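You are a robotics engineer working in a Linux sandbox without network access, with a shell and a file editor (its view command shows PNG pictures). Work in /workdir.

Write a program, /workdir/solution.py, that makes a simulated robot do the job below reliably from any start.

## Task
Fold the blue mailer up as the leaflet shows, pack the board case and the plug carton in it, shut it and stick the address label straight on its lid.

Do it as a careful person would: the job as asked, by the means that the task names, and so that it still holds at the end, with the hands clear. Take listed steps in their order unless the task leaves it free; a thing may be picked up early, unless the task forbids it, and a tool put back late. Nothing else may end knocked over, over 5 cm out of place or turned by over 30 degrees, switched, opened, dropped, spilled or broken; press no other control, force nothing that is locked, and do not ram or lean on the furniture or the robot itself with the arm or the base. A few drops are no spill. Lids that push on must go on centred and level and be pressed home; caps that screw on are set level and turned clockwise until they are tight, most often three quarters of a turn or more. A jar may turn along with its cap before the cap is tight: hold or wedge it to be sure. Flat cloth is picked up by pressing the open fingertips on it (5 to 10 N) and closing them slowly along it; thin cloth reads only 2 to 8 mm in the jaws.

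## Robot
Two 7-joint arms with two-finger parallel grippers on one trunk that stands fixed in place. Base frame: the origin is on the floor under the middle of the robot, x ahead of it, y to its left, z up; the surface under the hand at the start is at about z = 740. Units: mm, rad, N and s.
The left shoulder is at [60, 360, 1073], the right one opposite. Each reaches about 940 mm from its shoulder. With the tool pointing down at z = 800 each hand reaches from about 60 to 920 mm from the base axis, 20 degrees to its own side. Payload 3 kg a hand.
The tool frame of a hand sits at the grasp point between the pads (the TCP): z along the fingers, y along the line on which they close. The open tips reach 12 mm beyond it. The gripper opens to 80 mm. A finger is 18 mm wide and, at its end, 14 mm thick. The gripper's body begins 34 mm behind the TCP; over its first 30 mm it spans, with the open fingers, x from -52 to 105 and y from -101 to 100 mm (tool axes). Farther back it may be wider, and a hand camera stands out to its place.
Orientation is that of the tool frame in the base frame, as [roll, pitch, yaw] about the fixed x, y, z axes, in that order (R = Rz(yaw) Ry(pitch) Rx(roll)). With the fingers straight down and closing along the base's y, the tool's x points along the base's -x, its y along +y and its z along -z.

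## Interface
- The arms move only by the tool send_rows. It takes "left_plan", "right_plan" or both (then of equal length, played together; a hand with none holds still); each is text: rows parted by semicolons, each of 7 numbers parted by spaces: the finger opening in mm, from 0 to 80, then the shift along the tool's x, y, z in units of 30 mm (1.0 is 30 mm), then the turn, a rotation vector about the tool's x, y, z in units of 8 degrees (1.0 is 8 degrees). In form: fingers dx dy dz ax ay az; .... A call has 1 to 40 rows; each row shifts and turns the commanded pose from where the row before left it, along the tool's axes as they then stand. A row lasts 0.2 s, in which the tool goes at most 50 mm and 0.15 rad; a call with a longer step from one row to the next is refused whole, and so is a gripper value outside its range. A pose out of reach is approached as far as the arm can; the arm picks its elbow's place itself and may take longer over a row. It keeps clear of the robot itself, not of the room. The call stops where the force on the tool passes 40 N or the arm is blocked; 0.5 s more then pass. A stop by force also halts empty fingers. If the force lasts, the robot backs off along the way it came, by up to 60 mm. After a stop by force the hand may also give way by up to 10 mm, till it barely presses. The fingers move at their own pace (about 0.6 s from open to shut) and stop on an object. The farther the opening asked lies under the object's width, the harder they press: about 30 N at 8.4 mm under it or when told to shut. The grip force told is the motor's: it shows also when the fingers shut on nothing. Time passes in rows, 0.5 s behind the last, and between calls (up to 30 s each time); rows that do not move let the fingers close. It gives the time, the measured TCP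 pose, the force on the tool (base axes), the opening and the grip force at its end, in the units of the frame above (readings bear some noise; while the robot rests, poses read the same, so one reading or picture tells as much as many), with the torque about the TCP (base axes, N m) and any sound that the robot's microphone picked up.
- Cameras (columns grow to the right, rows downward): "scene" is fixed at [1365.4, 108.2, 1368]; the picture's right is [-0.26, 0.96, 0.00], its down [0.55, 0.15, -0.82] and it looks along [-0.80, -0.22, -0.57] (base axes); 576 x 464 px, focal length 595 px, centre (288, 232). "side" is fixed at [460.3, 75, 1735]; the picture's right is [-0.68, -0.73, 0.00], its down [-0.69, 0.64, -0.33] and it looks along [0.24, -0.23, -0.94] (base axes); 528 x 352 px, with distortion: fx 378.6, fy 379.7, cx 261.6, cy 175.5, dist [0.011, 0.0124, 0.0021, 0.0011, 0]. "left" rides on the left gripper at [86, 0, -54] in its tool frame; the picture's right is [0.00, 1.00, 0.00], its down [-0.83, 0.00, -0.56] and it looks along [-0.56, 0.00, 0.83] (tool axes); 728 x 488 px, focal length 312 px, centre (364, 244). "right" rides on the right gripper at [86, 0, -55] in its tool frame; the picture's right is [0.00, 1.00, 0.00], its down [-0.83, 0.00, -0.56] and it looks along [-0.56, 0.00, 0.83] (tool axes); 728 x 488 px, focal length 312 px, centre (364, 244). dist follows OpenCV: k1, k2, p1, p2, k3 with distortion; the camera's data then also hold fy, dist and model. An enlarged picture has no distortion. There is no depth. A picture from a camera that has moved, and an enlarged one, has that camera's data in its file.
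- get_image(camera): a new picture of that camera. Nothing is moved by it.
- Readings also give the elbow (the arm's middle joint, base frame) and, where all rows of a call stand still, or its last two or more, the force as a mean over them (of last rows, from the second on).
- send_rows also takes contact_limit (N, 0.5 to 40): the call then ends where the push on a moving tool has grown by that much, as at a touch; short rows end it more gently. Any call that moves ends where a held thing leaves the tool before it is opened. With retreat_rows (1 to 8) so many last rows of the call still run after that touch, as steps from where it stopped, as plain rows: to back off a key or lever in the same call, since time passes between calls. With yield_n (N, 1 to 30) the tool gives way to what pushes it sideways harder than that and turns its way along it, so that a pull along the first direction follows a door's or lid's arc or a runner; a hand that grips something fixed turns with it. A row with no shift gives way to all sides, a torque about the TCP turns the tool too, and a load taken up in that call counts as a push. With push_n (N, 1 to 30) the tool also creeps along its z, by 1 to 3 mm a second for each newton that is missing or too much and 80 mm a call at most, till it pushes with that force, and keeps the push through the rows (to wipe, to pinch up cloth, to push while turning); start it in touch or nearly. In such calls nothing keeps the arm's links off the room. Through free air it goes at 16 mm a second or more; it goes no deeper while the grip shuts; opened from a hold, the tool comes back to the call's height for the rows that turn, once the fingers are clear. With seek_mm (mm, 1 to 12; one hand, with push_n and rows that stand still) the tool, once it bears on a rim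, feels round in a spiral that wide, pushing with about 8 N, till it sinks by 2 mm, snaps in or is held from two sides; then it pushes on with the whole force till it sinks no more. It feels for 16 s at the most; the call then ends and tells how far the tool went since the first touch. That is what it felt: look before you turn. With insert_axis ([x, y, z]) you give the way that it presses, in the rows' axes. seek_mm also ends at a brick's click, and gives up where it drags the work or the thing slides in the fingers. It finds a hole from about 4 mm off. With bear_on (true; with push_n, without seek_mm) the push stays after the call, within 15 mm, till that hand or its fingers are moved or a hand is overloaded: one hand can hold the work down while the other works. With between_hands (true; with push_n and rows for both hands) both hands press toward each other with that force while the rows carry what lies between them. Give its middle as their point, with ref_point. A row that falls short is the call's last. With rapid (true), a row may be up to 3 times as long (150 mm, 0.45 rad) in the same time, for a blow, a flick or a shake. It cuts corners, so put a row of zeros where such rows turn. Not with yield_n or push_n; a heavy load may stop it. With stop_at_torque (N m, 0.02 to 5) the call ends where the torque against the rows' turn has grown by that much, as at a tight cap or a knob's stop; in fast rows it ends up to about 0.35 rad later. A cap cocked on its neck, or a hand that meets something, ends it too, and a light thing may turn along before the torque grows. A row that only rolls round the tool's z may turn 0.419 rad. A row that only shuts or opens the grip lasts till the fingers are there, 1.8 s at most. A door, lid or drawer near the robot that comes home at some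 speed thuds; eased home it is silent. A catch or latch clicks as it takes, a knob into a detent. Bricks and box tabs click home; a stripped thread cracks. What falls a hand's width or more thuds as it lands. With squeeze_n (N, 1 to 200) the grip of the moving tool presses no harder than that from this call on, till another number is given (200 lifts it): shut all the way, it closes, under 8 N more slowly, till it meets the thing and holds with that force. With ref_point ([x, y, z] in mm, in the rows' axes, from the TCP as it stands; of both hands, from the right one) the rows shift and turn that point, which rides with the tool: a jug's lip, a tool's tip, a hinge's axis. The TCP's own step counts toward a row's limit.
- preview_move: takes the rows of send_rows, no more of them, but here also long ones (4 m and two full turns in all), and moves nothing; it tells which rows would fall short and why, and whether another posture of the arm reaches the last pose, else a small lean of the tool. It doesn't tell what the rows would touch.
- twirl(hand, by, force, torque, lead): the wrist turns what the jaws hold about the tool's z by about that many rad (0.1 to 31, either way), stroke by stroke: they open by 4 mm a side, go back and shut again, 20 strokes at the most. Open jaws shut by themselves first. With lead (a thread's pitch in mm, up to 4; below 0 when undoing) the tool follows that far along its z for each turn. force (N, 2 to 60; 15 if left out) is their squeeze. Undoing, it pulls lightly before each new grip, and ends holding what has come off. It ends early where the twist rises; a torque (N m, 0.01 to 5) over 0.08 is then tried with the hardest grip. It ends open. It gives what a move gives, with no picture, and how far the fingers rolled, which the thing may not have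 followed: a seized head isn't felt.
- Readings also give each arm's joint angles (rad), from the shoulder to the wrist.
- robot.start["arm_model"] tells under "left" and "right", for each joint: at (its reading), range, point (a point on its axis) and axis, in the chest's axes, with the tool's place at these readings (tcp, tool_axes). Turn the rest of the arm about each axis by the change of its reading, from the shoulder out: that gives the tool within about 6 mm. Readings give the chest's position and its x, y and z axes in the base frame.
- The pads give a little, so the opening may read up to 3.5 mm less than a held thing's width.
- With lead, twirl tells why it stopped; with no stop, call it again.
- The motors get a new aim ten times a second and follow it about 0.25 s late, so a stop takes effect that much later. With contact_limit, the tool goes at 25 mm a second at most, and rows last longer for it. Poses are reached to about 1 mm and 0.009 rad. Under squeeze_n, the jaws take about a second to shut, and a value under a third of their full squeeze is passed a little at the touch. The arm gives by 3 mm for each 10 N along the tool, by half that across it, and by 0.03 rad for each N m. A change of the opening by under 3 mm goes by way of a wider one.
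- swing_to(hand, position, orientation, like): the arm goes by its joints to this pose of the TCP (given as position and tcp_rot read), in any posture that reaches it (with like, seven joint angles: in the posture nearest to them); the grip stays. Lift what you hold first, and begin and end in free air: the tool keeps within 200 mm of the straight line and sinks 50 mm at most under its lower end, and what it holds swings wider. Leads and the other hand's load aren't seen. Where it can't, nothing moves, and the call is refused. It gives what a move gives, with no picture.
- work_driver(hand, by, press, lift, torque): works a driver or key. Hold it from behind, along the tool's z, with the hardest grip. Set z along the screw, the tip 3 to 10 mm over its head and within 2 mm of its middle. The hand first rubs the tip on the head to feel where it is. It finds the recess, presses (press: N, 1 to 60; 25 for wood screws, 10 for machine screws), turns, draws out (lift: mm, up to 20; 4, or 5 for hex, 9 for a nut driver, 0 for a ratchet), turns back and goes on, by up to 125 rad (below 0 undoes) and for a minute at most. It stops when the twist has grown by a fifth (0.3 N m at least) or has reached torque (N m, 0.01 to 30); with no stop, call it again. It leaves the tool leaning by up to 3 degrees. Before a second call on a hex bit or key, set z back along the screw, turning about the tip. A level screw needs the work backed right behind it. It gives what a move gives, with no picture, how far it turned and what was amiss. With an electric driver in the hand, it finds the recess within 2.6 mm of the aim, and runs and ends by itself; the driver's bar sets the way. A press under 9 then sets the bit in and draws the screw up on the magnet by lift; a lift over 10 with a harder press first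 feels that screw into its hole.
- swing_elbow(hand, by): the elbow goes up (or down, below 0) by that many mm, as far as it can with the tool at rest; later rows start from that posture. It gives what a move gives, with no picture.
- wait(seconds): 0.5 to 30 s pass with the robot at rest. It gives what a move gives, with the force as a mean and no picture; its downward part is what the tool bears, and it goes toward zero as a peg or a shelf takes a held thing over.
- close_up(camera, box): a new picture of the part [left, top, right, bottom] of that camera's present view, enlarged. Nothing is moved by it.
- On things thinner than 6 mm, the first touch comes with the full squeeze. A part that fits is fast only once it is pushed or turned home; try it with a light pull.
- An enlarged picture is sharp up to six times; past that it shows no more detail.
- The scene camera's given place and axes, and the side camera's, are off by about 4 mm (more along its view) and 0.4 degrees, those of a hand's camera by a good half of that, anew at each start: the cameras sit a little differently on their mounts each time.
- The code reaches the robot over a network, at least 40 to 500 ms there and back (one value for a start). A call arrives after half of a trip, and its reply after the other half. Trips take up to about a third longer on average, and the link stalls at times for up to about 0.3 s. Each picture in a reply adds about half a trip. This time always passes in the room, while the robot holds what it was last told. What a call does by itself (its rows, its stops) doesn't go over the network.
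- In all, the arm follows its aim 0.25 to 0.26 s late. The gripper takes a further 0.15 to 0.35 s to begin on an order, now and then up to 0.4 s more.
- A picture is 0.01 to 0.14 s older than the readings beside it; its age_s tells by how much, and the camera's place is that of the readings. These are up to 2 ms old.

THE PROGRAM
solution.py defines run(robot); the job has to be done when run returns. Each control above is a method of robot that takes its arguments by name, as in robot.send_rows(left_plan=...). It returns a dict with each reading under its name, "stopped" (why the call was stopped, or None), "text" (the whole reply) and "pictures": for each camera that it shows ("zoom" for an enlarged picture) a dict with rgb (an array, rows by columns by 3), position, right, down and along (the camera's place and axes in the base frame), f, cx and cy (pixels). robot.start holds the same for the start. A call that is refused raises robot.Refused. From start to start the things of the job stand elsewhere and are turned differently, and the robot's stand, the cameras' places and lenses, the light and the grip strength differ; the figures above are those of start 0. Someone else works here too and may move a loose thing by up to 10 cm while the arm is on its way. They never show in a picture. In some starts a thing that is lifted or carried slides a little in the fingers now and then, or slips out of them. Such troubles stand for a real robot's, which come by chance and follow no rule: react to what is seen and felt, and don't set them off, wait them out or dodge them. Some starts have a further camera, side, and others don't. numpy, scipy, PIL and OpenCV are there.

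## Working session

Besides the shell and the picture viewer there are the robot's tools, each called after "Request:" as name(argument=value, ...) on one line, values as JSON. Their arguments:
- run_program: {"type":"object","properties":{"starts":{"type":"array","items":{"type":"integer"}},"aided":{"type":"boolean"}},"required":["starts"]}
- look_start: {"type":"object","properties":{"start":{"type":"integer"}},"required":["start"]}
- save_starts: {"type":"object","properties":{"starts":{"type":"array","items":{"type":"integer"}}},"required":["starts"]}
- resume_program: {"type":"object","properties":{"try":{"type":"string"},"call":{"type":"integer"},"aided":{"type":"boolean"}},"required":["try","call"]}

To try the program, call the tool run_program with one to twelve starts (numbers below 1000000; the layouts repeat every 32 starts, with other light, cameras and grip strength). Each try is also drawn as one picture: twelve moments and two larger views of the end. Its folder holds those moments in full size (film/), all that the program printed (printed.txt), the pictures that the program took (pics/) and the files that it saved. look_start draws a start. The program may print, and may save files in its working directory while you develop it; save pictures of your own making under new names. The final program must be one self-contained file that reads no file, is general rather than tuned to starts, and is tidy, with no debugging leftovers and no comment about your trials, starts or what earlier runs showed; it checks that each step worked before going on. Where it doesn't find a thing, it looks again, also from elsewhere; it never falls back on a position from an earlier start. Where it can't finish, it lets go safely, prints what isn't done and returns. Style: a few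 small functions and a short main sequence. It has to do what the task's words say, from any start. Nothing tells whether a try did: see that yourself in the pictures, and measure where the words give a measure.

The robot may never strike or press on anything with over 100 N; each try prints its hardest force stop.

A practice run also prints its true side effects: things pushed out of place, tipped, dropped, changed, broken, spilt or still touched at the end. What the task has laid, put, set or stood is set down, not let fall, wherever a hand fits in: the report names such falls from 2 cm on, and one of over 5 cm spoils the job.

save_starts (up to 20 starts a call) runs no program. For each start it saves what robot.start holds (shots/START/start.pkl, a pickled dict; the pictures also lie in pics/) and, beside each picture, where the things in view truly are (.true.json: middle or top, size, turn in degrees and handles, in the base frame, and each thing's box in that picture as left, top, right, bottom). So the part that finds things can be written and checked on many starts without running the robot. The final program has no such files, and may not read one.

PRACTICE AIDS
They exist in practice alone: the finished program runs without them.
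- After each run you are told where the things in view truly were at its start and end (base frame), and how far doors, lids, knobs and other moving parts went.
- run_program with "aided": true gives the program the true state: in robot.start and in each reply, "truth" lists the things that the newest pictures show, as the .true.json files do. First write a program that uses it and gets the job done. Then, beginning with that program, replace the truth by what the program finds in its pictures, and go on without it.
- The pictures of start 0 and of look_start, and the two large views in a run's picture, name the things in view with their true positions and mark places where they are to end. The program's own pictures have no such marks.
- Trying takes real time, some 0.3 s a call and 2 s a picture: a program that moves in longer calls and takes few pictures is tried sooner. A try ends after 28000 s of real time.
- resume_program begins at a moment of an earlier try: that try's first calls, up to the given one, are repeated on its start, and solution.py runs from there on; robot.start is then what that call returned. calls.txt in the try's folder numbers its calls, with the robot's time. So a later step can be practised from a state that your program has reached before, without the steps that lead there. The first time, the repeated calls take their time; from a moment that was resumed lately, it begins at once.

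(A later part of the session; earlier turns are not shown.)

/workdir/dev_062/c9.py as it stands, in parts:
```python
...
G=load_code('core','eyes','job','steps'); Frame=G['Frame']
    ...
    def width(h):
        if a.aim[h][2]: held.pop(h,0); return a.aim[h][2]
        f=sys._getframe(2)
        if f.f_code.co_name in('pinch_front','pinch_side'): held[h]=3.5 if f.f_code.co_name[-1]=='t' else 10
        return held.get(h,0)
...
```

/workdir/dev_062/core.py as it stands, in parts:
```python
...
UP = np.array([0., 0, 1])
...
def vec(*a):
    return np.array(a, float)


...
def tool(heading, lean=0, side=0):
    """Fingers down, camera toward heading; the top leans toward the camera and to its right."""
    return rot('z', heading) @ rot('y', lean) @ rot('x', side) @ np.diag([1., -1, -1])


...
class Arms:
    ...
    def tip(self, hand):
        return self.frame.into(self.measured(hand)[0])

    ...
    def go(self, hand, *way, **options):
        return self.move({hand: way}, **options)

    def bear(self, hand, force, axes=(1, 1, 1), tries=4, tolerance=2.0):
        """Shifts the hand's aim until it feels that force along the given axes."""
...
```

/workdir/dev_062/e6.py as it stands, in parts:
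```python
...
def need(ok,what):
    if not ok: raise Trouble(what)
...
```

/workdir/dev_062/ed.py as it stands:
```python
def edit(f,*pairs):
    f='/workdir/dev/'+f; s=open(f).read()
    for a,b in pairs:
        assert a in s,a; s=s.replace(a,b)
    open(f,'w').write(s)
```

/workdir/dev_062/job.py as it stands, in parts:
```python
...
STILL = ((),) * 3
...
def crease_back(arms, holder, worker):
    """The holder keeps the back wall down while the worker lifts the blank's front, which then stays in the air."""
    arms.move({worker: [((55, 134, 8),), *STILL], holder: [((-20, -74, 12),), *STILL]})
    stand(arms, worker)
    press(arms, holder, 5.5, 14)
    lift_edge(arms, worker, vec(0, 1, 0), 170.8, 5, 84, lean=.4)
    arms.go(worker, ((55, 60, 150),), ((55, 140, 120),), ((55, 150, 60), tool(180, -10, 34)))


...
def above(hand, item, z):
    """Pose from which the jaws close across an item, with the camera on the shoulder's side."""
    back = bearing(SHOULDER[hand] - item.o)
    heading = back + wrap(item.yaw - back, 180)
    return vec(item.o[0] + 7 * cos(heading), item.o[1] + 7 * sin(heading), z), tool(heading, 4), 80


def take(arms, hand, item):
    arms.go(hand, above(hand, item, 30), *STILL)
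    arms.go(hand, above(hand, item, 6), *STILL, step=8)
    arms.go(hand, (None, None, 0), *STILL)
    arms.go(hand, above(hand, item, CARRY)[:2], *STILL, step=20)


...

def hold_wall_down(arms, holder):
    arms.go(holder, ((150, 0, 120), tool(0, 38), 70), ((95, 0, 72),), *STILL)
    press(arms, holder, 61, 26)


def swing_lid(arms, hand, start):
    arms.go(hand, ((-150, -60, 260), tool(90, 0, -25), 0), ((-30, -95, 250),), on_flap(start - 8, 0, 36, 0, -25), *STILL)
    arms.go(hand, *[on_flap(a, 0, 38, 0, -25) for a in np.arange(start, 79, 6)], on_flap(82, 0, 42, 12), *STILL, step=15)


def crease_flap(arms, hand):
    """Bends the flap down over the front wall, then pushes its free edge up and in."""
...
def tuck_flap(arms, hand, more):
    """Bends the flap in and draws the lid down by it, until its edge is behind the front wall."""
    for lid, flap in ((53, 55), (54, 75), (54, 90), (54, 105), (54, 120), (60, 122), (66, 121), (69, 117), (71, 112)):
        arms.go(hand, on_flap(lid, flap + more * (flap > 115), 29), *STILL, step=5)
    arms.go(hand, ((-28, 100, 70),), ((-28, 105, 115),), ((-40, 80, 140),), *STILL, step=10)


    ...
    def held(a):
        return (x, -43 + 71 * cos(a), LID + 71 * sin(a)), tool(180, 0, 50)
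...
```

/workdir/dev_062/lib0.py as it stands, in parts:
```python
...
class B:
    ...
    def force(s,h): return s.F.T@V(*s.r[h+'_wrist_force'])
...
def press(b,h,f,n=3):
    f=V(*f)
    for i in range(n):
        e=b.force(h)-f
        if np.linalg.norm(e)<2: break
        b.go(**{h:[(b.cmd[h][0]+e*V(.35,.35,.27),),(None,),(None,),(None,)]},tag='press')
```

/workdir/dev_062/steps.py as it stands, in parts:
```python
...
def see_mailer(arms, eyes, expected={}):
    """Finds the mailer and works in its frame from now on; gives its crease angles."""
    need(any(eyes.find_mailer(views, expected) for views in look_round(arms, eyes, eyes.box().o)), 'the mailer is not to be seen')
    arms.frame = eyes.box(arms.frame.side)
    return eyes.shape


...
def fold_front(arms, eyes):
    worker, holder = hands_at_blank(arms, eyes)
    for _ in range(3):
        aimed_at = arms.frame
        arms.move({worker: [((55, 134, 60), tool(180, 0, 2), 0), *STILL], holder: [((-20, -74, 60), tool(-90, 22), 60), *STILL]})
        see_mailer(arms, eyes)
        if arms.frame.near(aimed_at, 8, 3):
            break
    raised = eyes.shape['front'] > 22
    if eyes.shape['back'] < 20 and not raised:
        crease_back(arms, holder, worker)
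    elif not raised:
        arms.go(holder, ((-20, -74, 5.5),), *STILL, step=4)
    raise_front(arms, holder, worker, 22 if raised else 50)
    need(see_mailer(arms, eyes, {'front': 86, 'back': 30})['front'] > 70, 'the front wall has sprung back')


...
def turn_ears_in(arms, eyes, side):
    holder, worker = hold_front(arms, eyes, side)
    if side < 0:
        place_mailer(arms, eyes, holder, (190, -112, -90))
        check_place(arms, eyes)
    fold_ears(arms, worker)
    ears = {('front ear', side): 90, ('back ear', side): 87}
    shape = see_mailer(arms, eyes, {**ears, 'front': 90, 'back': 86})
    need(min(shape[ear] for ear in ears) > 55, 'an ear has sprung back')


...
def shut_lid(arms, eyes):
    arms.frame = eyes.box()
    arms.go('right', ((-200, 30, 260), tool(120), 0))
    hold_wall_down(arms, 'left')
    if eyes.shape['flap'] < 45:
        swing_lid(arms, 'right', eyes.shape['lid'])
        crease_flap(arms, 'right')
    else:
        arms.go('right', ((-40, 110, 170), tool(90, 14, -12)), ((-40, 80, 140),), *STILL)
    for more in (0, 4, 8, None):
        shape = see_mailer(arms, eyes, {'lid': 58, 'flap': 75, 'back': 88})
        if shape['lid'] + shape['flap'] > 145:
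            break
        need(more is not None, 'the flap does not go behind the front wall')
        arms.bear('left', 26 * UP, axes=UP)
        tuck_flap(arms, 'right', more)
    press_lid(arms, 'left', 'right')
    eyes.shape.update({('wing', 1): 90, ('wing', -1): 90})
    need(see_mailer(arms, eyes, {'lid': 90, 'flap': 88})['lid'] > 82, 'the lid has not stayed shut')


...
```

```bash
cd /workdir/dev && cat c8.py; export OMP_NUM_THREADS=1 OPENBLAS_NUM_THREADS=1; timeout 300 python3 c8.py | cut -c1-200
```

```text
from clear import *
for s in range(32):
    d,T=load(s); L=T.get('leaflet'); 
    if not L: F=Frame((0,0,740),0); t='noleaf'
    else:
        F=Frame((*L['centre'][:2],740),L['yaw']%360-180); F=Frame(F.out((0,553,0)),F.yaw); t=f"{F.o[0]:.0f},{F.o[1]:.0f}/{F.yaw:.0f}"
    f=lambda n:'%4.0f %4.0f /%4.0f'%(*F.into(T[n]['centre'])[:2],(T[n]['yaw']-F.yaw)%360-180)
    print(f'{s:2d} {t:12s} M',f('blue mailer'),' L',f('address label'),' C',f('board case'),' P',f('plug carton'),' sh',np.int32(F.into(SHOULDER['left'])[:2]),np.int32(F.into(SHOULDER['right'])[:2]))
 0 695,120/0    M  -76 -162 /   9  L -275 -332 /   8  C  215 -381 / -81  P  142 -262 /   3  sh [-635  240] [-635 -480]
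 1 676,127/0    M -117 -121 /  -7  L -310 -320 /  -7  C  149 -366 /  89  P   40 -369 / -96  sh [-616  233] [-616 -487]
 2 645,120/0    M  -59 -153 /  19  L -293 -308 /  10  C  199 -367 /  49  P  204  -52 / -27  sh [-585  240] [-585 -480]
 3 652,121/0    M  -59 -127 / -15  L -274 -324 /  -5  C  181 -337 / 167  P  195 -106 / 104  sh [-592  239] [-592 -481]
 4 645,120/0    M  -16 -142 / -20  L -292 -260 /  -1  C  148 -352 / -52  P  165  -45 /-138  sh [-585  240] [-585 -480]
 5 645,120/0    M  -36 -142 /  19  L -279 -337 /  -1  C  193 -385 /  49  P  192 -209 /  69  sh [-585  240] [-585 -480]
 6 645,120/0    M  -14 -146 / -22  L -296 -303 /   3  C  145 -344 / -67  P  198  -85 / 101  sh [-585  240] [-585 -480]
 7 657,68/0     M  -72 -142 /  -4  L -292 -314 /   4  C  156 -302 /  53  P  186  -54 /  23  sh [-597  292] [-597 -428]
 8 645,120/0    M  -26 -116 /   2  L -283 -291 /  14  C  165 -341 /  55  P  187 -227 / 132  sh [-585  240] [-585 -480]
 9 645,20/0     M  -27 -159 /  -7  L -294 -319 /  -2  C  182 -278 /-133  P  211  -67 / 110  sh [-585  340] [-585 -380]
10 687,122/1    M  -51 -134 /  -7  L -295 -340 /   1  C  137 -343 / -71  P  214 -251 /  20  sh [-623  248] [-635 -470]
11 645,120/0    M  -70 -136 /  12  L -280 -328 /  14  C  129 -363 /   4  P  146 -210 / 160  sh [-585  240] [-585 -480]
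12 645,120/0    M  -58  -84 /  -3  L -285 -324 /   1  C  185 -370 / -65  P  154 -234 /-153  sh [-585  240] [-585 -480]
13 665,128/1    M  -45 -104 / -15  L -312 -317 /   7  C  147 -366 /-178  P  163  -56 / 113  sh [-601  242] [-613 -477]
14 noleaf       M  583  178 /  39  L  550 -103 /  35  C  877  153 / -76  P  848  287 / 148  sh [ 60 360] [  60 -360]
15 645,120/0    M  -29 -117 /  25  L -264 -294 / -18  C  196 -287 /  79  P  217 -177 /  94  sh [-585  240] [-585 -480]
16 627,28/1     M  -62 -167 /   3  L -274 -263 /  -4  C  201 -319 /-119  P  203  -72 / -35  sh [-561  341] [-574 -377]
17 618,74/1     M  -27 -170 /  -8  L -274 -274 /   3  C  216 -326 /  12  P  182  -68 / -40  sh [-553  295] [-565 -424]
18 432,531/46   M  -61 -159 /   4  L -284 -269 /  -3  C  217 -258 /-178  P  219  -82 / -92  sh [-381  148] [-899 -351]
19 645,120/0    M  -40 -101 / -11  L -274 -315 /  10  C  205 -270 /  -8  P  191  -41 /   8  sh [-585  240] [-585 -480]
20 658,119/0    M  -30 -174 / -16  L -269 -281 / -22  C  173 -313 /   1  P  162  -70 / -24  sh [-598  241] [-598 -479]
21 noleaf       M  644   22 /   1  L  410 -192 /   3  C  871 -254 /  25  P  886  -96 /-152  sh [ 60 360] [  60 -360]
22 645,120/0    M  -43 -105 /  19  L -285 -329 /   6  C  206 -274 / 113  P  199 -157 / 119  sh [-585  240] [-585 -480]
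23 662,122/0    M  -90 -102 /  12  L -304 -328 /   9  C  127 -319 /  38  P  174 -178 /   5  sh [-602  238] [-602 -482]
24 653,71/-1    M  -62 -167 /  17  L -239 -317 /  17  C  205 -323 / 118  P  189 -193 /-125  sh [-597  278] [-585 -441]
25 645,20/0     M  -49 -126 /  15  L -288 -266 /   4  C  169 -348 / 102  P  216  -88 / -69  sh [-585  340] [-585 -380]
26 645,120/0    M -105 -174 /  10  L -289 -317 /   5  C  183 -298 /   7  P  175  -58 /  23  sh [-585  240] [-585 -480]
27 noleaf       M  508  351 /  62  L  490   87 /  68  C  835  338 /  79  P  660  599 /  88  sh [ 60 360] [  60 -360]
28 670,125/1    M  -75 -152 /  -9  L -306 -254 /   3  C  103 -325 / 120  P  140  -74 / -74  sh [-606  245] [-618 -474]
29 710,120/0    M -119 -117 / -12  L -352 -293 /  -6  C   95 -274 / -56  P   79  -53 /-116  sh [-650  240] [-650 -480]
30 645,120/0    M  -69 -183 /-109  L -244 -315 / -17  C  156 -359 /-123  P  196 -180 / -28  sh [-585  240] [-585 -480]
31 701,22/-1    M  -60 -122 /  18  L -283 -270 /   3  C  152 -342 / 132  P  212 -209 /-137  sh [-646  326] [-633 -393]
```

```bash
cd /workdir/dev && cat emu.py c9.py; cat c13.py c12.py
```

```text
"""Kinematic stand-in for the robot: follows rows exactly, notes reach, joint margins and clearances."""
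import sys,collections; sys.path.insert(0,'/workdir/dev')
from clear import *
from scipy.spatial.distance import cdist
RANGE=np.array([[-2.86,2.86],[-1.73,1.73],[-2.86,2.86],[0.105,3.04],[-2.86,2.86],[-0.576,3.124],[-3.648,2.077]])
CH=vec(0,0,1073.2)
def rod(v): return cv2.Rodrigues(v)[0]
def rv(R): return Rotation.from_matrix(R).as_rotvec()
class Arm:
    def __init__(s,m,q):
        s.ax,s.pt,s.at,s.tcp,s.Rt=np.array(m['axis'],float),np.array(m['point'],float),np.array(m['at'],float),vec(*m['tcp']),np.array(m['tool_axes'],float).T
        s.ax/=np.linalg.norm(s.ax,axis=1,keepdims=True); s.Rt=Rotation.from_matrix(s.Rt).as_matrix()
        s.q=np.array(q,float); s.fk(); s.cp,s.cR,s.g=s.p.copy(),s.R.copy(),80.
    def fk(s):
        R=np.eye(3); t=np.zeros(3); P=[];A=[]
        for a,p,d in zip(s.ax,s.pt,s.q-s.at):
            P.append(R@p+t+CH); A.append(R@a); Q=rod(a*d); t=t+R@(p-Q@p); R=R@Q
        s.P,s.A,s.R,s.p=np.array(P),np.array(A),R@s.Rt,R@s.tcp+t+CH
    def aside(s):
        c=np.cross(s.P[4]-s.P[0],UP); return (s.P[3]-s.P[0])@c/np.linalg.norm(c)
    def err(s):
        E=s.cR@s.R.T; return np.r_[(s.cp-s.p)/300,cv2.Rodrigues(E)[0].ravel()]
    def jac(s): return np.vstack([np.cross(s.A,s.p-s.P).T/300,s.A.T])
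    def solve(s,n=12):
        for _ in range(n):
            e=s.err()
            if np.linalg.norm(e)<1e-3: break
            J=s.jac(); dq=J.T@np.linalg.solve(J@J.T+4e-4*np.eye(6),e)
            hit=(s.q+dq<RANGE[:,0])|(s.q+dq>RANGE[:,1])
            if hit.any(): J=J*~hit; dq=J.T@np.linalg.solve(J@J.T+4e-4*np.eye(6),e)
            s.q=np.clip(s.q+dq/max(1,abs(dq).max()/.3),*RANGE.T); s.fk()
        return np.linalg.norm(s.err())*300
    def swing(s):
        for _ in range(60):
            n=np.linalg.svd(s.jac())[2][-1]; dz=sum(n[i]*np.cross(s.A[i],s.P[3]-s.P[i])[2] for i in range(3))
            if abs(dz)<25: break
            q=s.q.copy(); z=s.P[3,2]; s.q=s.q+.05*n*np.sign(dz); s.fk(); s.solve()
            if s.margin().min()<.05 or s.P[3,2]<z: s.q=q; s.fk(); break
    def margin(s): return np.minimum(s.q-RANGE[:,0],RANGE[:,1]-s.q)
    def caps(s):
        z=s.R[:,2]; tip=s.p+TIP*z; c=tip-222*z; W,E,a=s.P[4],s.P[3],s.A[5]*-np.sign(s.pt[0,1]); f=(E-W)/np.linalg.norm(E-W); x,y=s.R[:,0],s.R[:,1]
        f5=s.A[4]*np.sign(s.A[4]@f)
        return [('wrist',W-5*a,W+80*a,54),('l6',c+20*z,c-40*z,48),('fore',W+90*a,W+70*a+180*f5,38),('fore2',W+200*f5,E,58),('elbow',E-60*s.A[3],E+60*s.A[3],60),('l7',c+60*z,c+35*z,44),
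                ('palm',tip-66*z-82*y,tip-66*z+82*y,20),('palm',tip-92*z-82*y,tip-92*z+82*y,20),('cam',tip-76*z-36*x,tip-76*z+90*x,18),
                ('fing',tip-9*z+(7+s.g/2)*y,tip-46*z+(10+s.g/2)*y,9),('fing',tip-9*z-(7+s.g/2)*y,tip-46*z-(10+s.g/2)*y,9)]
    def balls(s):
        C=s.caps(); k=np.linspace(0,1,7)[:,None]
        return [c[0] for c in C for _ in k],np.vstack([a+k*(b-a) for _,a,b,_ in C]),np.repeat([c[3] for c in C],7)
def between(A,B):
    n,P,r=A; m,Q,t=B; D=cdist(P,Q)-r[:,None]-t; i,j=np.unravel_index(D.argmin(),D.shape); return D[i,j],n[i],m[j]
def boxd(P,c,size,yaw):
    q=np.abs((P-c)@rot('z',yaw))-np.array(size)/2
class Emu:
    class Refused(Exception): pass
    def __init__(s,n):
        d,s.T=load(n); s.arm={h:Arm(d['arm_model'][h],d[h+'_joint angles']) for h in HANDS}; s.t=0; s.calls=0
        s.notes=collections.defaultdict(dict); s.start={**d,**s.reply()}; s.card=None; s.times=collections.Counter()
        lab=s.T['address label']
        s.T.setdefault('label feeder',dict(centre=vec(*lab['centre'][:2],777)+rot('z',lab['yaw'])@vec(0,41,0),size=[120,118,75],yaw=lab['yaw']))
    def reply(s):
        r=dict(time=s.t,stopped=None,text='',heard=None)
        for h,a in s.arm.items():
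            r.update({h+'_position':a.p,h+'_tcp_rot':Rotation.from_matrix(a.R).as_euler('xyz'),h+'_wrist_force':np.zeros(3),h+'_grip_width':a.g,h+'_elbow':a.P[3],h+'_joint angles':a.q.copy()})
        return r
    def where(s):
        f=sys._getframe(2); tags=[]
        while f and f.f_code.co_name!='run':
            if f.f_code.co_name not in('move','play','go','<lambda>','<listcomp>','<dictcomp>','send_rows','bear','press','raise_elbow','check','wait','<module>'): tags.append(f.f_code.co_name)
            f=f.f_back
        return '<'.join(tags[:2])
    def note(s,w,key,v,info=''):
        if v<s.notes[w].get(key,(1e9,))[0]: s.notes[w][key]=(v,info)
    def check(s,w,moving):
        B={h:a.balls() for h,a in s.arm.items()}; d,i,j=between(B['left'],B['right']); s.note(w,'arms',d,f'{i}/{j}#{s.calls}')
        for h in moving:
            n,P,r=B[h]; a=s.arm[h]; m=a.margin(); s.note(w,'joint',m.min()*100,f'{h[0]}q{m.argmin()+1}#{s.calls}')
            def put(key,D): s.note(w,key,(D-r).min(),f'{h[0]}.{n[(D-r).argmin()]}#{s.calls}')
            for k in('label feeder','address label','board case','plug carton'):
                if t:=s.T.get(k): put(k.split()[1],boxd(P,vec(*t['centre']),t['size'],t['yaw']))
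            put('table',P[:,2]-740+np.array([x=='fing' for x in n])*99)
            if L:=s.T.get('leaflet'):
                q=(P-vec(*L['centre'][:2],740))@rot('z',L['yaw']+180); wd,ht=L['size'][1:]; ln=np.hypot(wd,ht); u=q-vec(0,wd/2,0)
                along,off=u@vec(0,-wd,ht)/ln,u@vec(0,ht,wd)/ln
                put('leaflet',np.sqrt(np.maximum(abs(q[:,0])-210,0)**2+np.maximum(along-ln,0)**2+np.maximum(off,0)**2))
            if s.card is not None and (C:=s.card()) is not None:
                D=cdist(P,C).min(1); put('card',D+np.array([x in('fing','palm','cam') for x in n])*999); put('cardh',D+np.array([x not in('palm','cam') for x in n])*999)
    def send_rows(s,**k):
        plans={h:np.array([[float(x) for x in r.split()] for r in k[h+'_plan'].split(';')]) for h in HANDS if h+'_plan' in k}; w=s.where(); s.calls+=1
        n=len(next(iter(plans.values())))
        for i in range(n):
            moving=[]
            for h,rows in plans.items():
                a,r=s.arm[h],rows[i]; a.g=r[0]
                assert np.linalg.norm(r[1:4])*30<=50.01 and np.linalg.norm(r[4:])*8<=8.6,(w,r)
                if abs(r[1:]).max()>1e-4:
                    a.cp=a.cp+a.cR@r[1:4]*30; a.cR=a.cR@rod(np.radians(r[4:]*8)); q=a.q.copy(); s.note(w,'reach',-a.solve(),f'{h[0]}#{s.calls}'); moving.append(h)
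                    s.note(w,'jump',-abs(a.q-q).max()*100,f'{h[0]}q{abs(a.q-q).argmax()+1}#{s.calls}')
            if moving: s.check(w,moving)
        s.t+=.2*n+.85; s.times[w.split('<')[0]]+=.2*n+.85; return s.reply()
    def wait(s,seconds): s.t+=seconds; s.times['wait']+=seconds; return s.reply()
    def swing_elbow(s,hand,by):
        s.arm[hand].swing(); s.calls+=1; s.t+=1.5; s.times['elbow']+=1.5; s.check(s.where(),[hand]); return s.reply()

LIMIT=dict(arms=40,joint=12,reach=-2,jump=-45,feeder=12,label=10,case=8,carton=8,leaflet=12,table=5,card=15,cardh=6)
def report(e,all=False,skip=()):
    out=[]
    for w,n in e.notes.items():
        bad=[f'{k}={v:.0f}({i})' for k,(v,i) in n.items() if (v<LIMIT[k] or (all and k in('arms','joint'))) and (w.split('<')[0],k) not in skip]
        if bad: out.append(w+': '+' '.join(bad))
    return out
def load_code(*files):
    G={}
    for f in files: exec(compile(open(f'/workdir/dev/{f}.py').read(),f,'exec'),G)
    G['Arms'].bear=lambda *a,**k:True; G['nudge']=lambda *a,**k:True
    return G
from emu import *
import model
from scipy.spatial import cKDTree
G=load_code('core','eyes','job','steps'); Frame=G['Frame']
NAMES={'F':'front','B':'back','L':'lid','T':'flap'}
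for n,s in(('l',1),('r',-1)): NAMES.update({'ef'+n:('front ear',s),'eb'+n:('back ear',s),'w'+n:('wing',s),'O'+n:('side',s),'T'+n:('rim',s),'I'+n:('lining',s)})
EDGE={14:((314,131),45.5),21:((410,120),0),27:((276,305),45)}
def sim(n,upto=99,all=False):
    e=Emu(n); T=e.T; cache={}
    def fr(k): return Frame((*T[k]['centre'][:2],740),T[k]['yaw']%360-180)
    class Fake(G['Eyes']):
        def look(s): e.t+=2; return []
        def find_blank(s,v): f=fr('blue mailer'); s.shape={**dict.fromkeys(G['PANELS'],0.),'x':f.o[0],'y':f.o[1],'yaw':np.float64(f.yaw)}; return True
        def find_mailer(s,v,ex):
            s.shape.update(ex)
            if ex.get('lid')==58: s.n=getattr(s,'n',0)+1; s.shape.update(lid=[0,50,72][s.n],flap=[0,62,98][s.n])
            return True
        def find(s,v,name,near,within,ground=None):
            if ground==G['BLUE']: return Frame(near,s.shape['yaw'])
            return fr(name) if name in T else None
    def table_edge(v,label):
        if n in EDGE: return Frame((*EDGE[n][0],740),EDGE[n][1])
        F=fr('leaflet'); return Frame(F.out((F.into(label.o)[0],553,0)),F.yaw)
    G['table_edge']=table_edge
    if n in EDGE: E=table_edge(0,0); T['leaflet']=dict(centre=E.out((285,-553,133)),yaw=E.yaw+180,size=[420,192,266])
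    a=G['Arms'](e); eyes=Fake(e); held=set()
    held={}
    def width(h):
        if a.aim[h][2]: held.pop(h,0); return a.aim[h][2]
        f=sys._getframe(2)
        if f.f_code.co_name in('pinch_front','pinch_side'): held[h]=3.5 if f.f_code.co_name[-1]=='t' else 10
        return held.get(h,0)
    a.width=width; g0=a.grips; a.grips=lambda h,t:t>30 or abs(width(h)-t)<2
    def card():
        if not eyes.shape or e.where().startswith(('raise_back','swing_lid','crease_flap','tuck_flap','press_lid','raise_front','lift_edge')): return None
        key=tuple(eyes.shape[v] for v in NAMES.values())
        if key not in cache: cache[key]=np.vstack(list(model.box(**dict(zip(NAMES,key))).values()))[::5]
        if e.where().startswith('slide'):
            h=min(HANDS,key=lambda h:a.aim[h][0][2]); m=e.arm[h]
            if 'grip' not in cache: b=eyes.box(); cache['grip']=(b.out(cache[key])-m.p)@m.R
            return cache['grip']@m.R.T+m.p
        cache.pop('grip',0); return eyes.box().out(cache[key])
    e.card=card; orig={k:G[k] for k in('draw_nearer','take','lock_side','peel_label')}
    def draw(arms,hand,spot,end,*r):
        k=min(('board case','plug carton'),key=lambda k:np.linalg.norm(fr(k).o-spot) if k in T else 1e9); t=T.pop(k); orig['draw_nearer'](arms,hand,spot,end,*r); T[k]={**t,'centre':[*end[:2],748]}
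    def take(arms,hand,item):
        T.pop(min(('board case','plug carton'),key=lambda k:np.linalg.norm(fr(k).o-item.o) if k in T else 1e9)); e.used.append(hand[0]); orig['take'](arms,hand,item)
    def lock(arms,hand): orig['lock_side'](arms,hand); arms.clicks=2
    def peel(arms,hand): T.pop('address label'); orig['peel_label'](arms,hand)
    G.update(draw_nearer=draw,take=take,lock_side=lock,peel_label=peel); e.used=[]; out=[]
    try:
        for name,step,*d in G['STEPS'][:upto]:
            e.notes.clear(); step(a,eyes,*d)
            out+=[f"  {step.__name__}{d[-1] if d else ''} "+r.replace('<'+step.__name__,'') for r in report(e,all,SKIP)]
    except G['Trouble'] as t: out.append(f'  TROUBLE {step.__name__} {t}')
    finally: G.update(orig)
    print(f'== {n} t{e.t:.0f} calls {e.calls}',e.used,*out,sep='\n' if out else ' ',flush=True); return e
SKIP={(w,'card') for w in('fold_ears','raise_side')}|{('lay_label','arms')}|{(w,'arms') for w in('fold_ears','straddle','lock_side')}|{(w,'cardh') for w in('fold_ears','raise_side','straddle','lock_side','fold_wing','put_in','hold_wall_down','tuck_flap','press_lid')}
if __name__=='__main__':
    for n in sys.argv[1:]: e=n.isdigit() and sim(int(n))
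    if len(sys.argv)==2: print({k:round(v) for k,v in e.times.items()})
from c9 import *
import c9
n,upto,tag=int(sys.argv[1]),int(sys.argv[2]),sys.argv[3]
o=Emu.send_rows
def sr(s,**k):
    w=s.where(); keep=s.notes; s.notes=collections.defaultdict(dict); s.where=lambda:w; r=o(s,**k); del s.where
    if tag in w:
        A=sys._getframe(1).f_locals['self']; N=s.notes[w]
        print(s.calls,w,*[f"{h[0].upper()}{np.int32(A.tip(h) if 0 else A.frame.into(s.arm[h].p+12*s.arm[h].R[:,2]))} W{np.int32(A.frame.into(s.arm[h].P[4]))} as{s.arm[h].aside():.0f}" for h in HANDS],*[f'{k}={v:.0f}({i.split("#")[0]})' for k,(v,i) in N.items() if v<LIMIT[k]])
    s.notes=keep; return r
Emu.send_rows=sr
sim(n,upto)
from c9 import *
import c9
c9.SKIP.clear()
for n in map(int,sys.argv[2:]): sim(n,int(sys.argv[1]))
```

```bash
cd /workdir && Q=1 ./lc 80 28 58 230 | head -50; echo; ./lc 79 30 56 200
```

```text
#28 lift_edge<crease_back t45 L[54 133 0] g0 f[0 -0 -0] fr[-2 0 14] B=4 F=1 M[568,-141,745]/3/4 
#29 lift_edge<crease_back t47 L[55 127 1] g0 f[-0 1 -0] fr[-3 0 14] 
#30 nudge<lift_edge t48 L[55 126 1] g0 f[0 3 1 ] fr[-3 -1 16] M[568,-141,746]/3/4 
#31 nudge<lift_edge t50 L[55 126 1] g0 f[0 4 0 ] fr[-4 -1 14] M[568,-141,745]/3/4 
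#32 lift_edge<crease_back t55 L[55 -25 152] g0 f[0 0 0] fr[-4 0 15] B=82 F=5 Tr=-2 M[572,-190,797]/3/82 left hand out of reach, approached as far as the arm can: row 23 (row 23: the arm would meet the other arm; short by 4 mm and 
#33 crease_back t57 L[54 149 60] g0 f[0 0 -0] fr[-3 0 16] B=35 F=1 M[569,-151,774]/3/35 
#34 raise_front t61 L[53 104 43] g0 f[-0 0 -0] R[-5 8 56] g76 f[0 -1 0 ] 
#35 raise_front t65 L[54 106 27] g0 f[1 2 -3] R[-3 12 14] g76 f[-1 0 12 ] B=32 F=24 Or=2 M[569,-142,750]/3/9 
#36 press<raise_front t66 fl[0 2 -1] R[-3 12 7 ] g76 f[-2 -1 4] F=39 M[570,-143,743]/2/1 stopped in row 4 (right hand): the force on the tool passed its limit at 40 N (the readings are from after the stop)
#37 press<raise_front t67 L[53 105 29] g0 f[1 2 -2] fr[-3 -2 6] M[570,-143,744]/2/2 
#38 press<raise_front t69 fl[0 1 -4] R[-3 12 5] g76 f[-1 -0 20] F=44 M[570,-143,741]/2/0 
#39 raise_front t74 L[51 105 29] g0 f[0 0 -0] fr[-2 -2 20] 
#40 raise_front t76 R[-5 -30 10] g76 f[1 0 -0] M[570,-143,742]/2/1 
#41 press<raise_front t79 R[-5 -31 4] g76 f[-9 -2 19] M[570,-143,741]/2/0 
#42 bear<press t80 R[-5 -31 4] g76 f[-3 -1 17] 
#43 bear<press t81 R[-5 -31 4] g76 f[-3 -0 17] 
#44 raise_front t87 L[53 30 21] g0 f[-6 10 17] fr[-3 -3 18] F=143 Or=0 efl=-17 efr=-17 
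#45 raise_front t88 L[53 30 21] g0 f[-5 9 17] fr[-2 -3 17] efl=-19 efr=-19 
#46 raise_front wait M[571,-143,741]/2/0 efl=-22 efr=-22
#47 raise_front t111 L[51 124 88] g0 f[0 0 0] fr[-2 -2 17] F=86 Tr=0 efl=-9 efr=-9 
#48 raise_front t114 R[-1 -200 259] g76 f[-0 0 0] q[0 -0 -0 2 0 0 -1] M[571,-144,742]/2/0 
SEE mailer True cpu1 (571,-145,2) err(-0,-1,-0.3) q[0.73] front=85 back=31 lid=-1 flap=1 
STEP 2 fold_back() call 51 t114 
#52 raise_back t119 L[-194 28 15] g0 f[0 0 0 ] R[-3 -263 79] g0 f[0 0 0] 
#53 press<raise_back t122 L[-196 27 7] g0 f[1 1 8] 
#54 bear<press t123 L[-196 27 6] g0 f[-0 2 13] 
#55 bear<press t124 L[-196 27 6] g0 f[-1 4 17] 
#56 raise_back t129 fl[-2 4 18] R[-4 -64 188] g0 f[-0 -1 -0] B=84 L=8 
#57 raise_back t132 fl[-1 3 18] R[-5 -22 54] g0 f[0 -1 3] B=124 L=3 M[571,-143,742]/2/0 
#58 raise_back t135 fl[0 2 17] R[-5 -8 37] g0 f[-4 -1 16] B=144 L=6 M[571,-143,741]/2/0 ebl=-14 ebr=-14 

#30 lift_edge<crease_back t41 L[55 128 0] g0 f[-0 1 0] fr[-2 1 13] 
#31 nudge<lift_edge t42 L[56 127 0] g0 f[-0 4 0] fr[-2 1 13] 
#32 lift_edge<crease_back t46 L[55 105 82] g0 f[0 5 1] fr[-2 0 13] B=26 F=6 M[619,-3,767]/25/26 
#33 lift_edge<crease_back t48 L[55 133 0] g0 f[-0 -0 0 ] fr[-2 -1 13] B=4 F=0 M[616,3,745]/25/4 
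#34 lift_edge<crease_back t50 L[56 127 0] g0 f[0 -0 0] fr[-2 0 12] 
#35 nudge<lift_edge t51 L[55 126 -0] g0 f[0 2 0] fr[-3 -1 14] 
#36 nudge<lift_edge t52 L[55 126 -0] g0 f[2 5 0] fr[-2 0 13] 
#37 lift_edge<crease_back t57 L[54 -29 151] g0 f[-1 3 -1] fr[-3 -2 12] B=82 F=8 M[637,-42,797]/24/82 
#38 crease_back t60 L[54 150 61] g0 f[1 0 0] fr[-3 1 13] B=34 F=1 M[621,-6,774]/25/34 
#39 raise_front t63 L[52 104 44] g0 f[0 -1 0] R[-3 8 57] g76 f[-0 -0 0] 
#40 raise_front t67 L[54 106 27] g0 f[0 3 -3] R[-3 12 15] g76 f[-0 -1 10] B=32 F=20 Or=2 M[618,2,751]/24/10 
#41 press<raise_front t68 fl[-1 0 -4] R[-3 13 5] g76 f[-0 2 12] F=44 M[618,3,741]/24/0 
#42 bear<press t70 fl[-1 1 -4] R[-3 13 5] g76 f[-2 0 17] 
#43 raise_front t74 L[53 105 28] g0 f[-1 -0 0 ] fr[-2 0 17] 
#44 raise_front t77 R[-5 -32 13] g76 f[0 0 -0] M[618,2,742]/24/0 
#45 press<raise_front t79 R[-4 -31 4] g76 f[-5 -0 16] M[618,2,741]/24/0 
#46 bear<press t80 R[-4 -31 4 ] g76 f[-5 -0 18] M[618,3,741]/24/0 
#47 bear<press t81 R[-4 -31 4 ] g76 f[-3 -0 19] 
#48 raise_front t86 L[54 31 20] g0 f[-6 12 19] fr[-1 -1 18] F=144 Or=0 M[618,2,741]/24/0 efl=-20 efr=-20 
#49 raise_front t87 L[54 31 20] g0 f[-6 10 18] fr[-1 -1 18] efl=-24 efr=-24 
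#50 raise_front wait F=146 M[619,2,741]/23/0 efl=-27 efr=-27
#51 raise_front t111 L[52 125 88] g0 f[0 0 -0] fr[-2 -1 18] F=87 efl=-13 efr=-13 
#52 raise_front t114 R[0 -198 261] g76 f[0 -0 0] M[618,2,741]/23/0 
SEE mailer True cpu1 (618,2,23) err(0,-0,0.5) front=87 back=32 lid=-1 flap=0 
STEP 2 fold_back() call 55 t114 
#56 raise_back t119 L[-195 28 16] g0 f[0 -0 -0] R[-6 -264 79] g0 f[0 0 -0] 
```

```bash
cd /workdir && ls shots/18 shots/18/pics shots/14/pics shots/27/pics; python3 - <<'E'
from PIL import Image
import glob
ims=[Image.open(glob.glob(f'shots/{n}/pics/*scene.png')[0]).convert('RGB') for n in (18,14,27,30)]
w,h=ims[0].size
o=Image.new('RGB',(2*w,2*h))
for i,m in enumerate(ims): o.paste(m.resize((w,h)),((i%2)*w,(i//2)*h))
o.save('pics/angled4.png')
E
```

```text
shots/14/pics:
000_left.json
000_left.png
000_left.true.json
000_right.json
000_right.png
000_right.true.json
000_scene.json
000_scene.png
000_scene.true.json
000_side.json
000_side.png
000_side.true.json

shots/18:
pics
start.pkl

shots/18/pics:
000_left.json
000_left.png
000_left.true.json
000_right.json
000_right.png
000_right.true.json
000_scene.json
000_scene.png
000_scene.true.json
000_side.json
000_side.png
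000_side.true.json

shots/27/pics:
000_left.json
000_left.png
000_left.true.json
000_right.json
000_right.png
000_right.true.json
000_scene.json
000_scene.png
000_scene.true.json
000_side.json
000_side.png
000_side.true.json
```

View /workdir/pics/angled4.png

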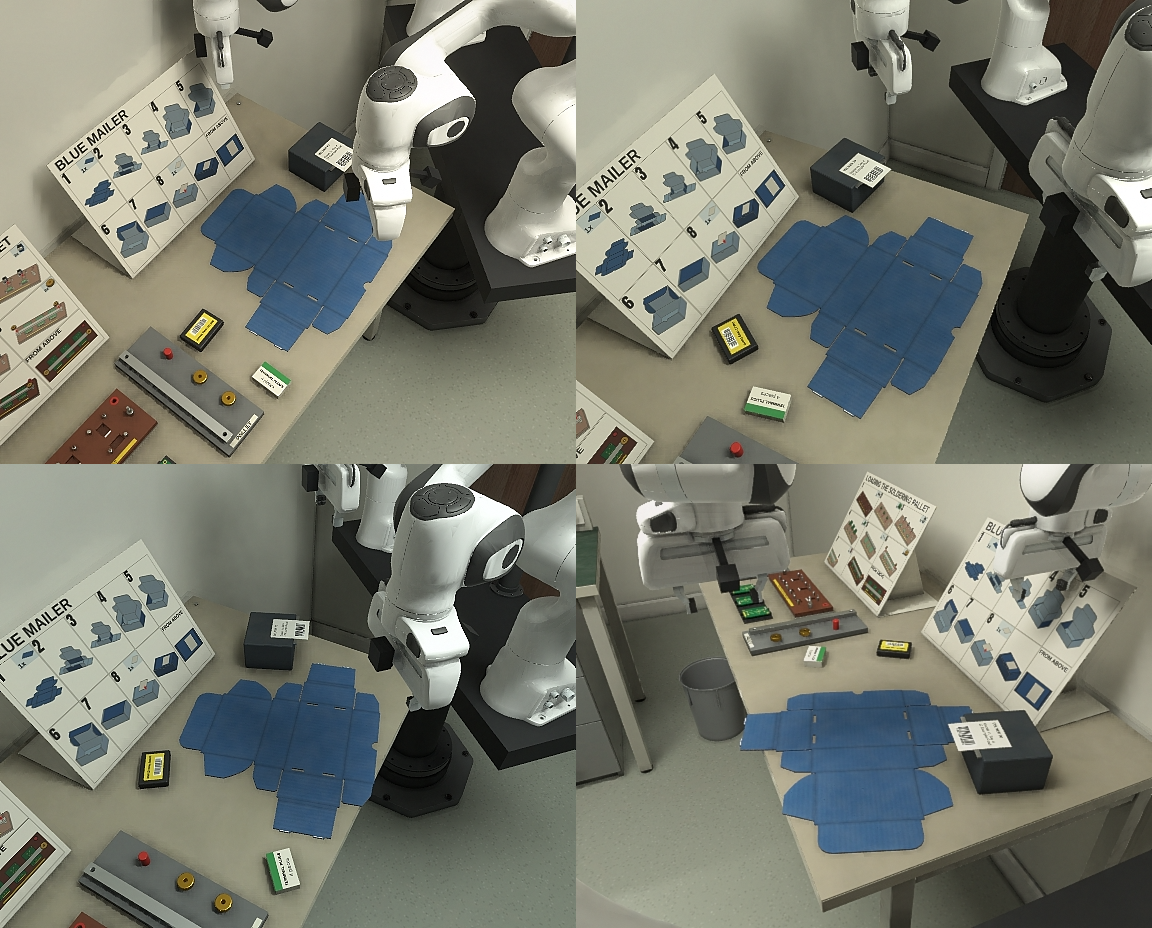

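```bash
cd /workdir/dev && cat > /tmp/e.py <<'E'
import sys; sys.path.insert(0,'/workdir/dev')
from ed import edit
edit('job',
('''def hold_wall_down(arms, holder):
    arms.go(holder, ((150, 0, 120), tool(0, 38), 70), ((95, 0, 72),), *STILL)
    press(arms, holder, 61, 26)
''','''def hold_wall_down(arms, hand):
    """Keeps the slanted fingertips on the side wall's top; they push inward too, so as not to slip off it."""
    if arms.force(hand)[2] < 15 or np.linalg.norm(arms.tip(hand) - (93, 0, 62)) > 8:
        arms.go(hand, ((150, 0, 120), tool(0, 38), 70), ((93, 0, 72),), *STILL)
        arms.go(hand, ((92, 0, 54),), *STILL, step=4)
    arms.bear(hand, vec(7, 0, 26), axes=(.6, .6, 1), tolerance=3)
'''),
('''    arms.go(hand, ((-150, -60, 260), tool(90, 0, -25), 0), ((-30, -95, 250),),''','''    arms.go(hand, ((-200, 30, 260), tool(120), 0), ((-150, -60, 260), tool(90, 0, -25)), ((-30, -95, 250),),'''),
('''    """Bends the flap in and draws the lid down by it, until its edge is behind the front wall."""
''','''    """Bends the flap in and draws the lid down by it, until its edge is behind the front wall."""
    arms.go(hand, ((-40, 100, 160), tool(90, 14, -12), 0), ((-40, 80, 140),))
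'''),
('''((55, 134, 8),), *STILL], holder: [((-20, -74, 12),)''','''((62, 134, 8),), *STILL], holder: [((-26, -74, 12),)'''),
('''    arms.go(worker, ((55, 60, 150),), ((55, 140, 120),), ((55, 150, 60), tool(180, -10, 34)))''','''    arms.go(worker, ((62, 60, 150),), ((58, 140, 120),), ((55, 150, 60), tool(180, -10, 34)))'''),
('''    arms.go(hand, above(hand, item, 6), *STILL, step=8)
    arms.go(hand, (None, None, 0), *STILL)
''','''    need(not arms.go(hand, above(hand, item, 6), *STILL, step=8, contact_limit=10), 'the fingers have met something')
    arms.go(hand, (None, None, 0), *STILL)
    need(arms.width(hand) > 30, 'the fingers have shut on nothing')
'''))
edit('steps',
('''[((55, 134, 60), tool(180, 0, 2), 0), *STILL], holder: [((-20, -74, 60)''','''[((62, 134, 60), tool(180, 0, 2), 0), *STILL], holder: [((-26, -74, 60)'''),
('''        arms.go(holder, ((-20, -74, 5.5),)''','''        arms.go(holder, ((-26, -74, 5.5),)'''),
('''    need(min(shape[ear] for ear in ears) > 55, 'an ear has sprung back')
''','''    need(min(shape[ear] for ear in ears) > 25, 'an ear has sprung back')
    shape.update(ears)
'''),
('''    arms.go('right', ((-200, 30, 260), tool(120), 0))
    hold_wall_down(arms, 'left')
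    if eyes.shape['flap'] < 45:
        swing_lid(arms, 'right', eyes.shape['lid'])
        crease_flap(arms, 'right')
    else:
        arms.go('right', ((-40, 110, 170), tool(90, 14, -12)), ((-40, 80, 140),), *STILL)
    for more in (0, 4, 8, None):
        shape = see_mailer(arms, eyes, {'lid': 58, 'flap': 75, 'back': 88})
        if shape['lid'] + shape['flap'] > 145:
            break
        need(more is not None, 'the flap does not go behind the front wall')
        arms.bear('left', 26 * UP, axes=UP)
        tuck_flap(arms, 'right', more)
''','''    for more in (0, 0, 4, 8, None):
        if eyes.shape['lid'] + eyes.shape['flap'] > 145:
            break
        need(more is not None, 'the flap does not go behind the front wall')
        hold_wall_down(arms, 'left')
        if eyes.shape['flap'] < 45:
            swing_lid(arms, 'right', eyes.shape['lid'])
            crease_flap(arms, 'right')
        else:
            tuck_flap(arms, 'right', more)
        see_mailer(arms, eyes, {'lid': 58, 'flap': 75, 'back': 88})
'''))
E
python3 /tmp/e.py; sed -i "s/a.width=width; g0/G['take']=G['take']; a.width=width; g0/" c9.py; grep -n "def width" -A6 c9.py; cat ed.py
```

```text
28:    def width(h):
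29-        if a.aim[h][2]: held.pop(h,0); return a.aim[h][2]
30-        f=sys._getframe(2)
31-        if f.f_code.co_name in('pinch_front','pinch_side'): held[h]=3.5 if f.f_code.co_name[-1]=='t' else 10
32-        return held.get(h,0)
33-    G['take']=G['take']; a.width=width; g0=a.grips; a.grips=lambda h,t:t>30 or abs(width(h)-t)<2
34-    def card():
def edit(f,*pairs):
    f='/workdir/dev/'+f; s=open(f).read()
    for a,b in pairs:
        assert a in s,a; s=s.replace(a,b)
    open(f,'w').write(s)Traceback (most recent call last):
  File "/tmp/e.py", line 3, in <module>
    edit('job',
    ~~~~^^^^^^^
    ('''def hold_wall_down(arms, holder):
    ^^^^^^^^^^^^^^^^^^^^^^^^^^^^^^^^^^^^^
    ...<20 lines>...
        need(arms.width(hand) > 30, 'the fingers have shut on nothing')
        ^^^^^^^^^^^^^^^^^^^^^^^^^^^^^^^^^^^^^^^^^^^^^^^^^^^^^^^^^^^^^^^
    '''))
    ^^^^^
  File "/workdir/dev/ed.py", line 2, in edit
    f='/workdir/dev/'+f; s=open(f).read()
                           ~~~~^^^
FileNotFoundError: [Errno 2] No such file or directory: '/workdir/dev/job'
```

```bash
cd /workdir/dev && sed -i "s/edit('job',/edit('job.py',/; s/edit('steps',/edit('steps.py',/" /tmp/e.py && python3 /tmp/e.py && python3 - <<'E'
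from ed import edit
edit('c9.py',("G['take']=G['take']; ",""),("        return held.get(h,0)","        return 45 if f.f_code.co_name=='take' or sys._getframe(1).f_code.co_name=='take' else held.get(h,0)"))
E
cd /workdir && time W=1500 dev/em 16 14 18 27 30
```

```text
== 16 t1007 calls 328['r', 'l'] fold_front crease_back: arms=29(cam/wrist#18) fold_front lift_edge: arms=4(cam/wrist#17) fold_front raise_front: arms=9(palm/palm#25) table=1(l.palm#25) fold_back raise_back: label=9(l.palm#30) roll_side1 raise_side: joint=1(rq7#67) roll_side1 let_go: card=12(l.wrist#98) shut_lid crease_flap: arms=8(wrist/wrist#269)
== 14 t645 calls 210[] fold_front lift_edge: arms=32(cam/wrist#18) fold_front raise_front: arms=9(palm/palm#26) table=1(l.palm#26) fold_back raise_back: arms=35(l6/fore#39) joint=1(lq7#31) turn_sideways pinch_front: jump=-46(lq3#42) joint=2(lq7#42) turn_sideways slide: joint=0(lq6#45) turn_sideways let_go: joint=2(lq6#47) turn_ears_in1 pinch_front: joint=6(lq6#48) turn_ears_in1 fold_ears: reach=-119(r#62) jump=-46(rq3#62) roll_side1 raise_side: reach=-42(r#73) jump=-55(rq3#67) joint=0(rq4#71) roll_side1 straddle: reach=-59(r#77) roll_side1 lock_side: reach=-70(r#97) roll_side1 roll_side: reach=-30(l#99) joint=0(lq5#99) turn_ears_in-1 pinch_front: reach=-95(r#100) jump=-47(rq3#100) cardh=3(r.palm#100) turn_ears_in-1 slide: reach=-93(r#102) turn_ears_in-1 fold_ears: reach=-79(l#124) joint=0(lq5#103) roll_side-1 raise_side: reach=-19(l#141) jump=-46(lq7#130) joint=0(lq5#130) roll_side-1 straddle: reach=-57(l#145) joint=0(lq5#143) roll_side-1 lock_side: reach=-90(l#158) joint=0(lq5#147) roll_side-1 roll_side: reach=-33(r#169) turn_round turn_round: reach=-135(l#181) jump=-96(lq1#170) joint=0(lq5#170) turn_round pinch_side: reach=-30(r#171) jump=-57(rq3#171) turn_round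 slide: arms=21(palm/wrist#175) TROUBLE pack the board case does not come within reach
== 18 t661 calls 216[] fold_front fold_front: reach=-18(r#5) fold_front crease_back: reach=-91(r#12) fold_front raise_front: reach=-94(r#26) arms=12(palm/palm#23) table=1(l.palm#27) fold_back raise_back: reach=-240(r#44) jump=-117(lq3#46) arms=-26(fore/fore#44) joint=0(lq4#33) label=-4(l.palm#36) turn_sideways pinch_front: jump=-60(lq1#48) joint=5(lq4#48) turn_sideways slide: reach=-81(l#53) jump=-88(lq5#53) joint=0(lq3#52) turn_sideways let_go: reach=-130(l#56) joint=0(lq1#56) card=0(l.l7#56) cardh=-13(l.palm#56) turn_ears_in1 pinch_front: reach=-113(l#57) joint=0(lq1#57) card=-5(l.l7#59) cardh=-17(l.palm#59) turn_ears_in1 fold_ears: reach=-187(r#73) jump=-47(rq5#61) feeder=12(r.fing#63) roll_side1 raise_side: reach=-120(r#84) joint=0(lq1#77) roll_side1 straddle: reach=-132(r#87) card=-15(r.l7#87) roll_side1 lock_side: reach=-152(r#99) card=-26(r.l7#89) roll_side1 let_go: reach=-114(l#109) joint=0(lq1#109) cardh=-17(l.palm#109) roll_side1 roll_side: reach=-129(l#110) joint=0(lq1#110) cardh=-6(l.palm#110) turn_ears_in-1 pinch_front: reach=-135(r#111) card=8(r.l7#112) cardh=-18(r.palm#112) turn_ears_in-1 slide: reach=-96(r#113) card=8(r.l7#113) cardh=-17(r.palm#113) turn_ears_in-1 fold_ears: reach=-122(l#114) jump=-110(lq1#114) joint=0(lq1#114) roll_side-1 raise_side: reach=-61(r#145) jump=-60(rq5#140) joint=0(lq5#141) roll_side-1 straddle: reach=-56(l#155) joint=0(lq5#153) roll_side-1 lock_side: reach=-90(l#167) joint=0(lq5#157) roll_side-1 let_go: reach=-70(r#177) card=12(r.
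== 27 t655 calls 212[] fold_front fold_front: reach=-34(r#5) jump=-60(rq5#5) fold_front crease_back: reach=-102(r#12) fold_front lift_edge: arms=26(wrist/wrist#17) fold_front raise_front: reach=-111(r#21) jump=-53(rq5#19) arms=5(palm/palm#22) table=1(l.palm#25) fold_back raise_back: reach=-164(r#38) jump=-96(lq1#29) arms=3(l6/fore#38) joint=3(lq4#29) turn_sideways pinch_front: reach=-10(l#42) jump=-86(lq3#42) joint=0(lq3#42) turn_sideways slide: reach=-57(l#48) joint=0(lq6#46) turn_sideways let_go: reach=-109(l#49) joint=0(lq6#49) cardh=-19(l.palm#49) turn_ears_in1 pinch_front: reach=-93(l#51) joint=0(lq6#51) card=14(l.l7#53) cardh=-16(l.palm#51) turn_ears_in1 fold_ears: reach=-194(r#67) roll_side1 raise_side: reach=-126(r#78) joint=0(lq6#71) roll_side1 straddle: reach=-136(r#81) card=-20(r.l7#81) roll_side1 lock_side: reach=-157(r#93) card=-31(r.l7#83) roll_side1 let_go: reach=-93(l#103) joint=0(lq6#103) cardh=-8(l.palm#103) roll_side1 roll_side: reach=-115(l#105) joint=0(lq6#105) cardh=4(l.palm#105) turn_ears_in-1 pinch_front: reach=-142(r#106) cardh=-16(r.palm#106) turn_ears_in-1 slide: reach=-109(r#108) cardh=-15(r.palm#108) turn_ears_in-1 fold_ears: reach=-108(l#109) jump=-99(lq1#109) joint=0(lq6#109) roll_side-1 raise_side: reach=-67(r#141) jump=-71(rq5#136) joint=0(lq5#137) roll_side-1 straddle: reach=-67(l#151) joint=0(lq5#149) roll_side-1 lock_side: reach=-99(l#163) joint=0(lq5#153) roll_side-1 let_go: reach=-77(r#173) card=13(r.wrist#173) cardh=-15(r.palm#173) roll_
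== 30 t1132 calls 418['r', 'r'] fold_front fold_front: arms=21(l6/wrist#4) fold_front crease_back: reach=-77(r#17) jump=-61(rq3#17) fold_front raise_front: reach=-90(r#18) jump=-55(rq3#18) arms=-16(l6/fore#18) table=1(r.palm#24) fold_back raise_back: jump=-49(rq4#28) joint=7(lq6#34) feeder=4(r.palm#30) card=-20(l.wrist#35) cardh=-14(l.cam#35) turn_sideways pinch_front: card=6(r.wrist#45) turn_sideways slide: card=-13(r.wrist#49) turn_sideways let_go: card=4(r.wrist#50) turn_ears_in1 pinch_front: joint=5(lq1#53) card=4(l.wrist#53) cardh=-13(l.palm#52) roll_side1 raise_side: joint=6(lq1#76) roll_side1 let_go: joint=5(lq1#105) card=10(l.wrist#105) roll_side1 roll_side: joint=6(lq1#108) turn_ears_in-1 fold_ears: joint=0(lq1#124) roll_side-1 raise_side: joint=0(lq1#155) roll_side-1 straddle: joint=0(lq1#157) roll_side-1 lock_side: joint=0(lq1#165) turn_round turn_round: joint=2(lq1#214) pack54 stand_by: joint=1(lq1#215) pack40 fetch: joint=8(rq7#247) pack40 draw_nearer: joint=9(rq7#248) turn_wings_in grip_front: joint=0(lq1#297) turn_wings_in pinch_front: joint=1(lq1#299) turn_wings_in fold_wing: joint=0(lq1#290) turn_wings_in let_go: joint=1(lq1#313) shut_lid hold_wall_down: joint=5(lq1#319) shut_lid press_lid: joint=9(lq1#349) stick_label lay_label: joint=0(lq1#369) stick_label rub_label: joint=0(lq1#381)
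real	0m49.779s
user	1m23.185s
sys	0m0.843s
```

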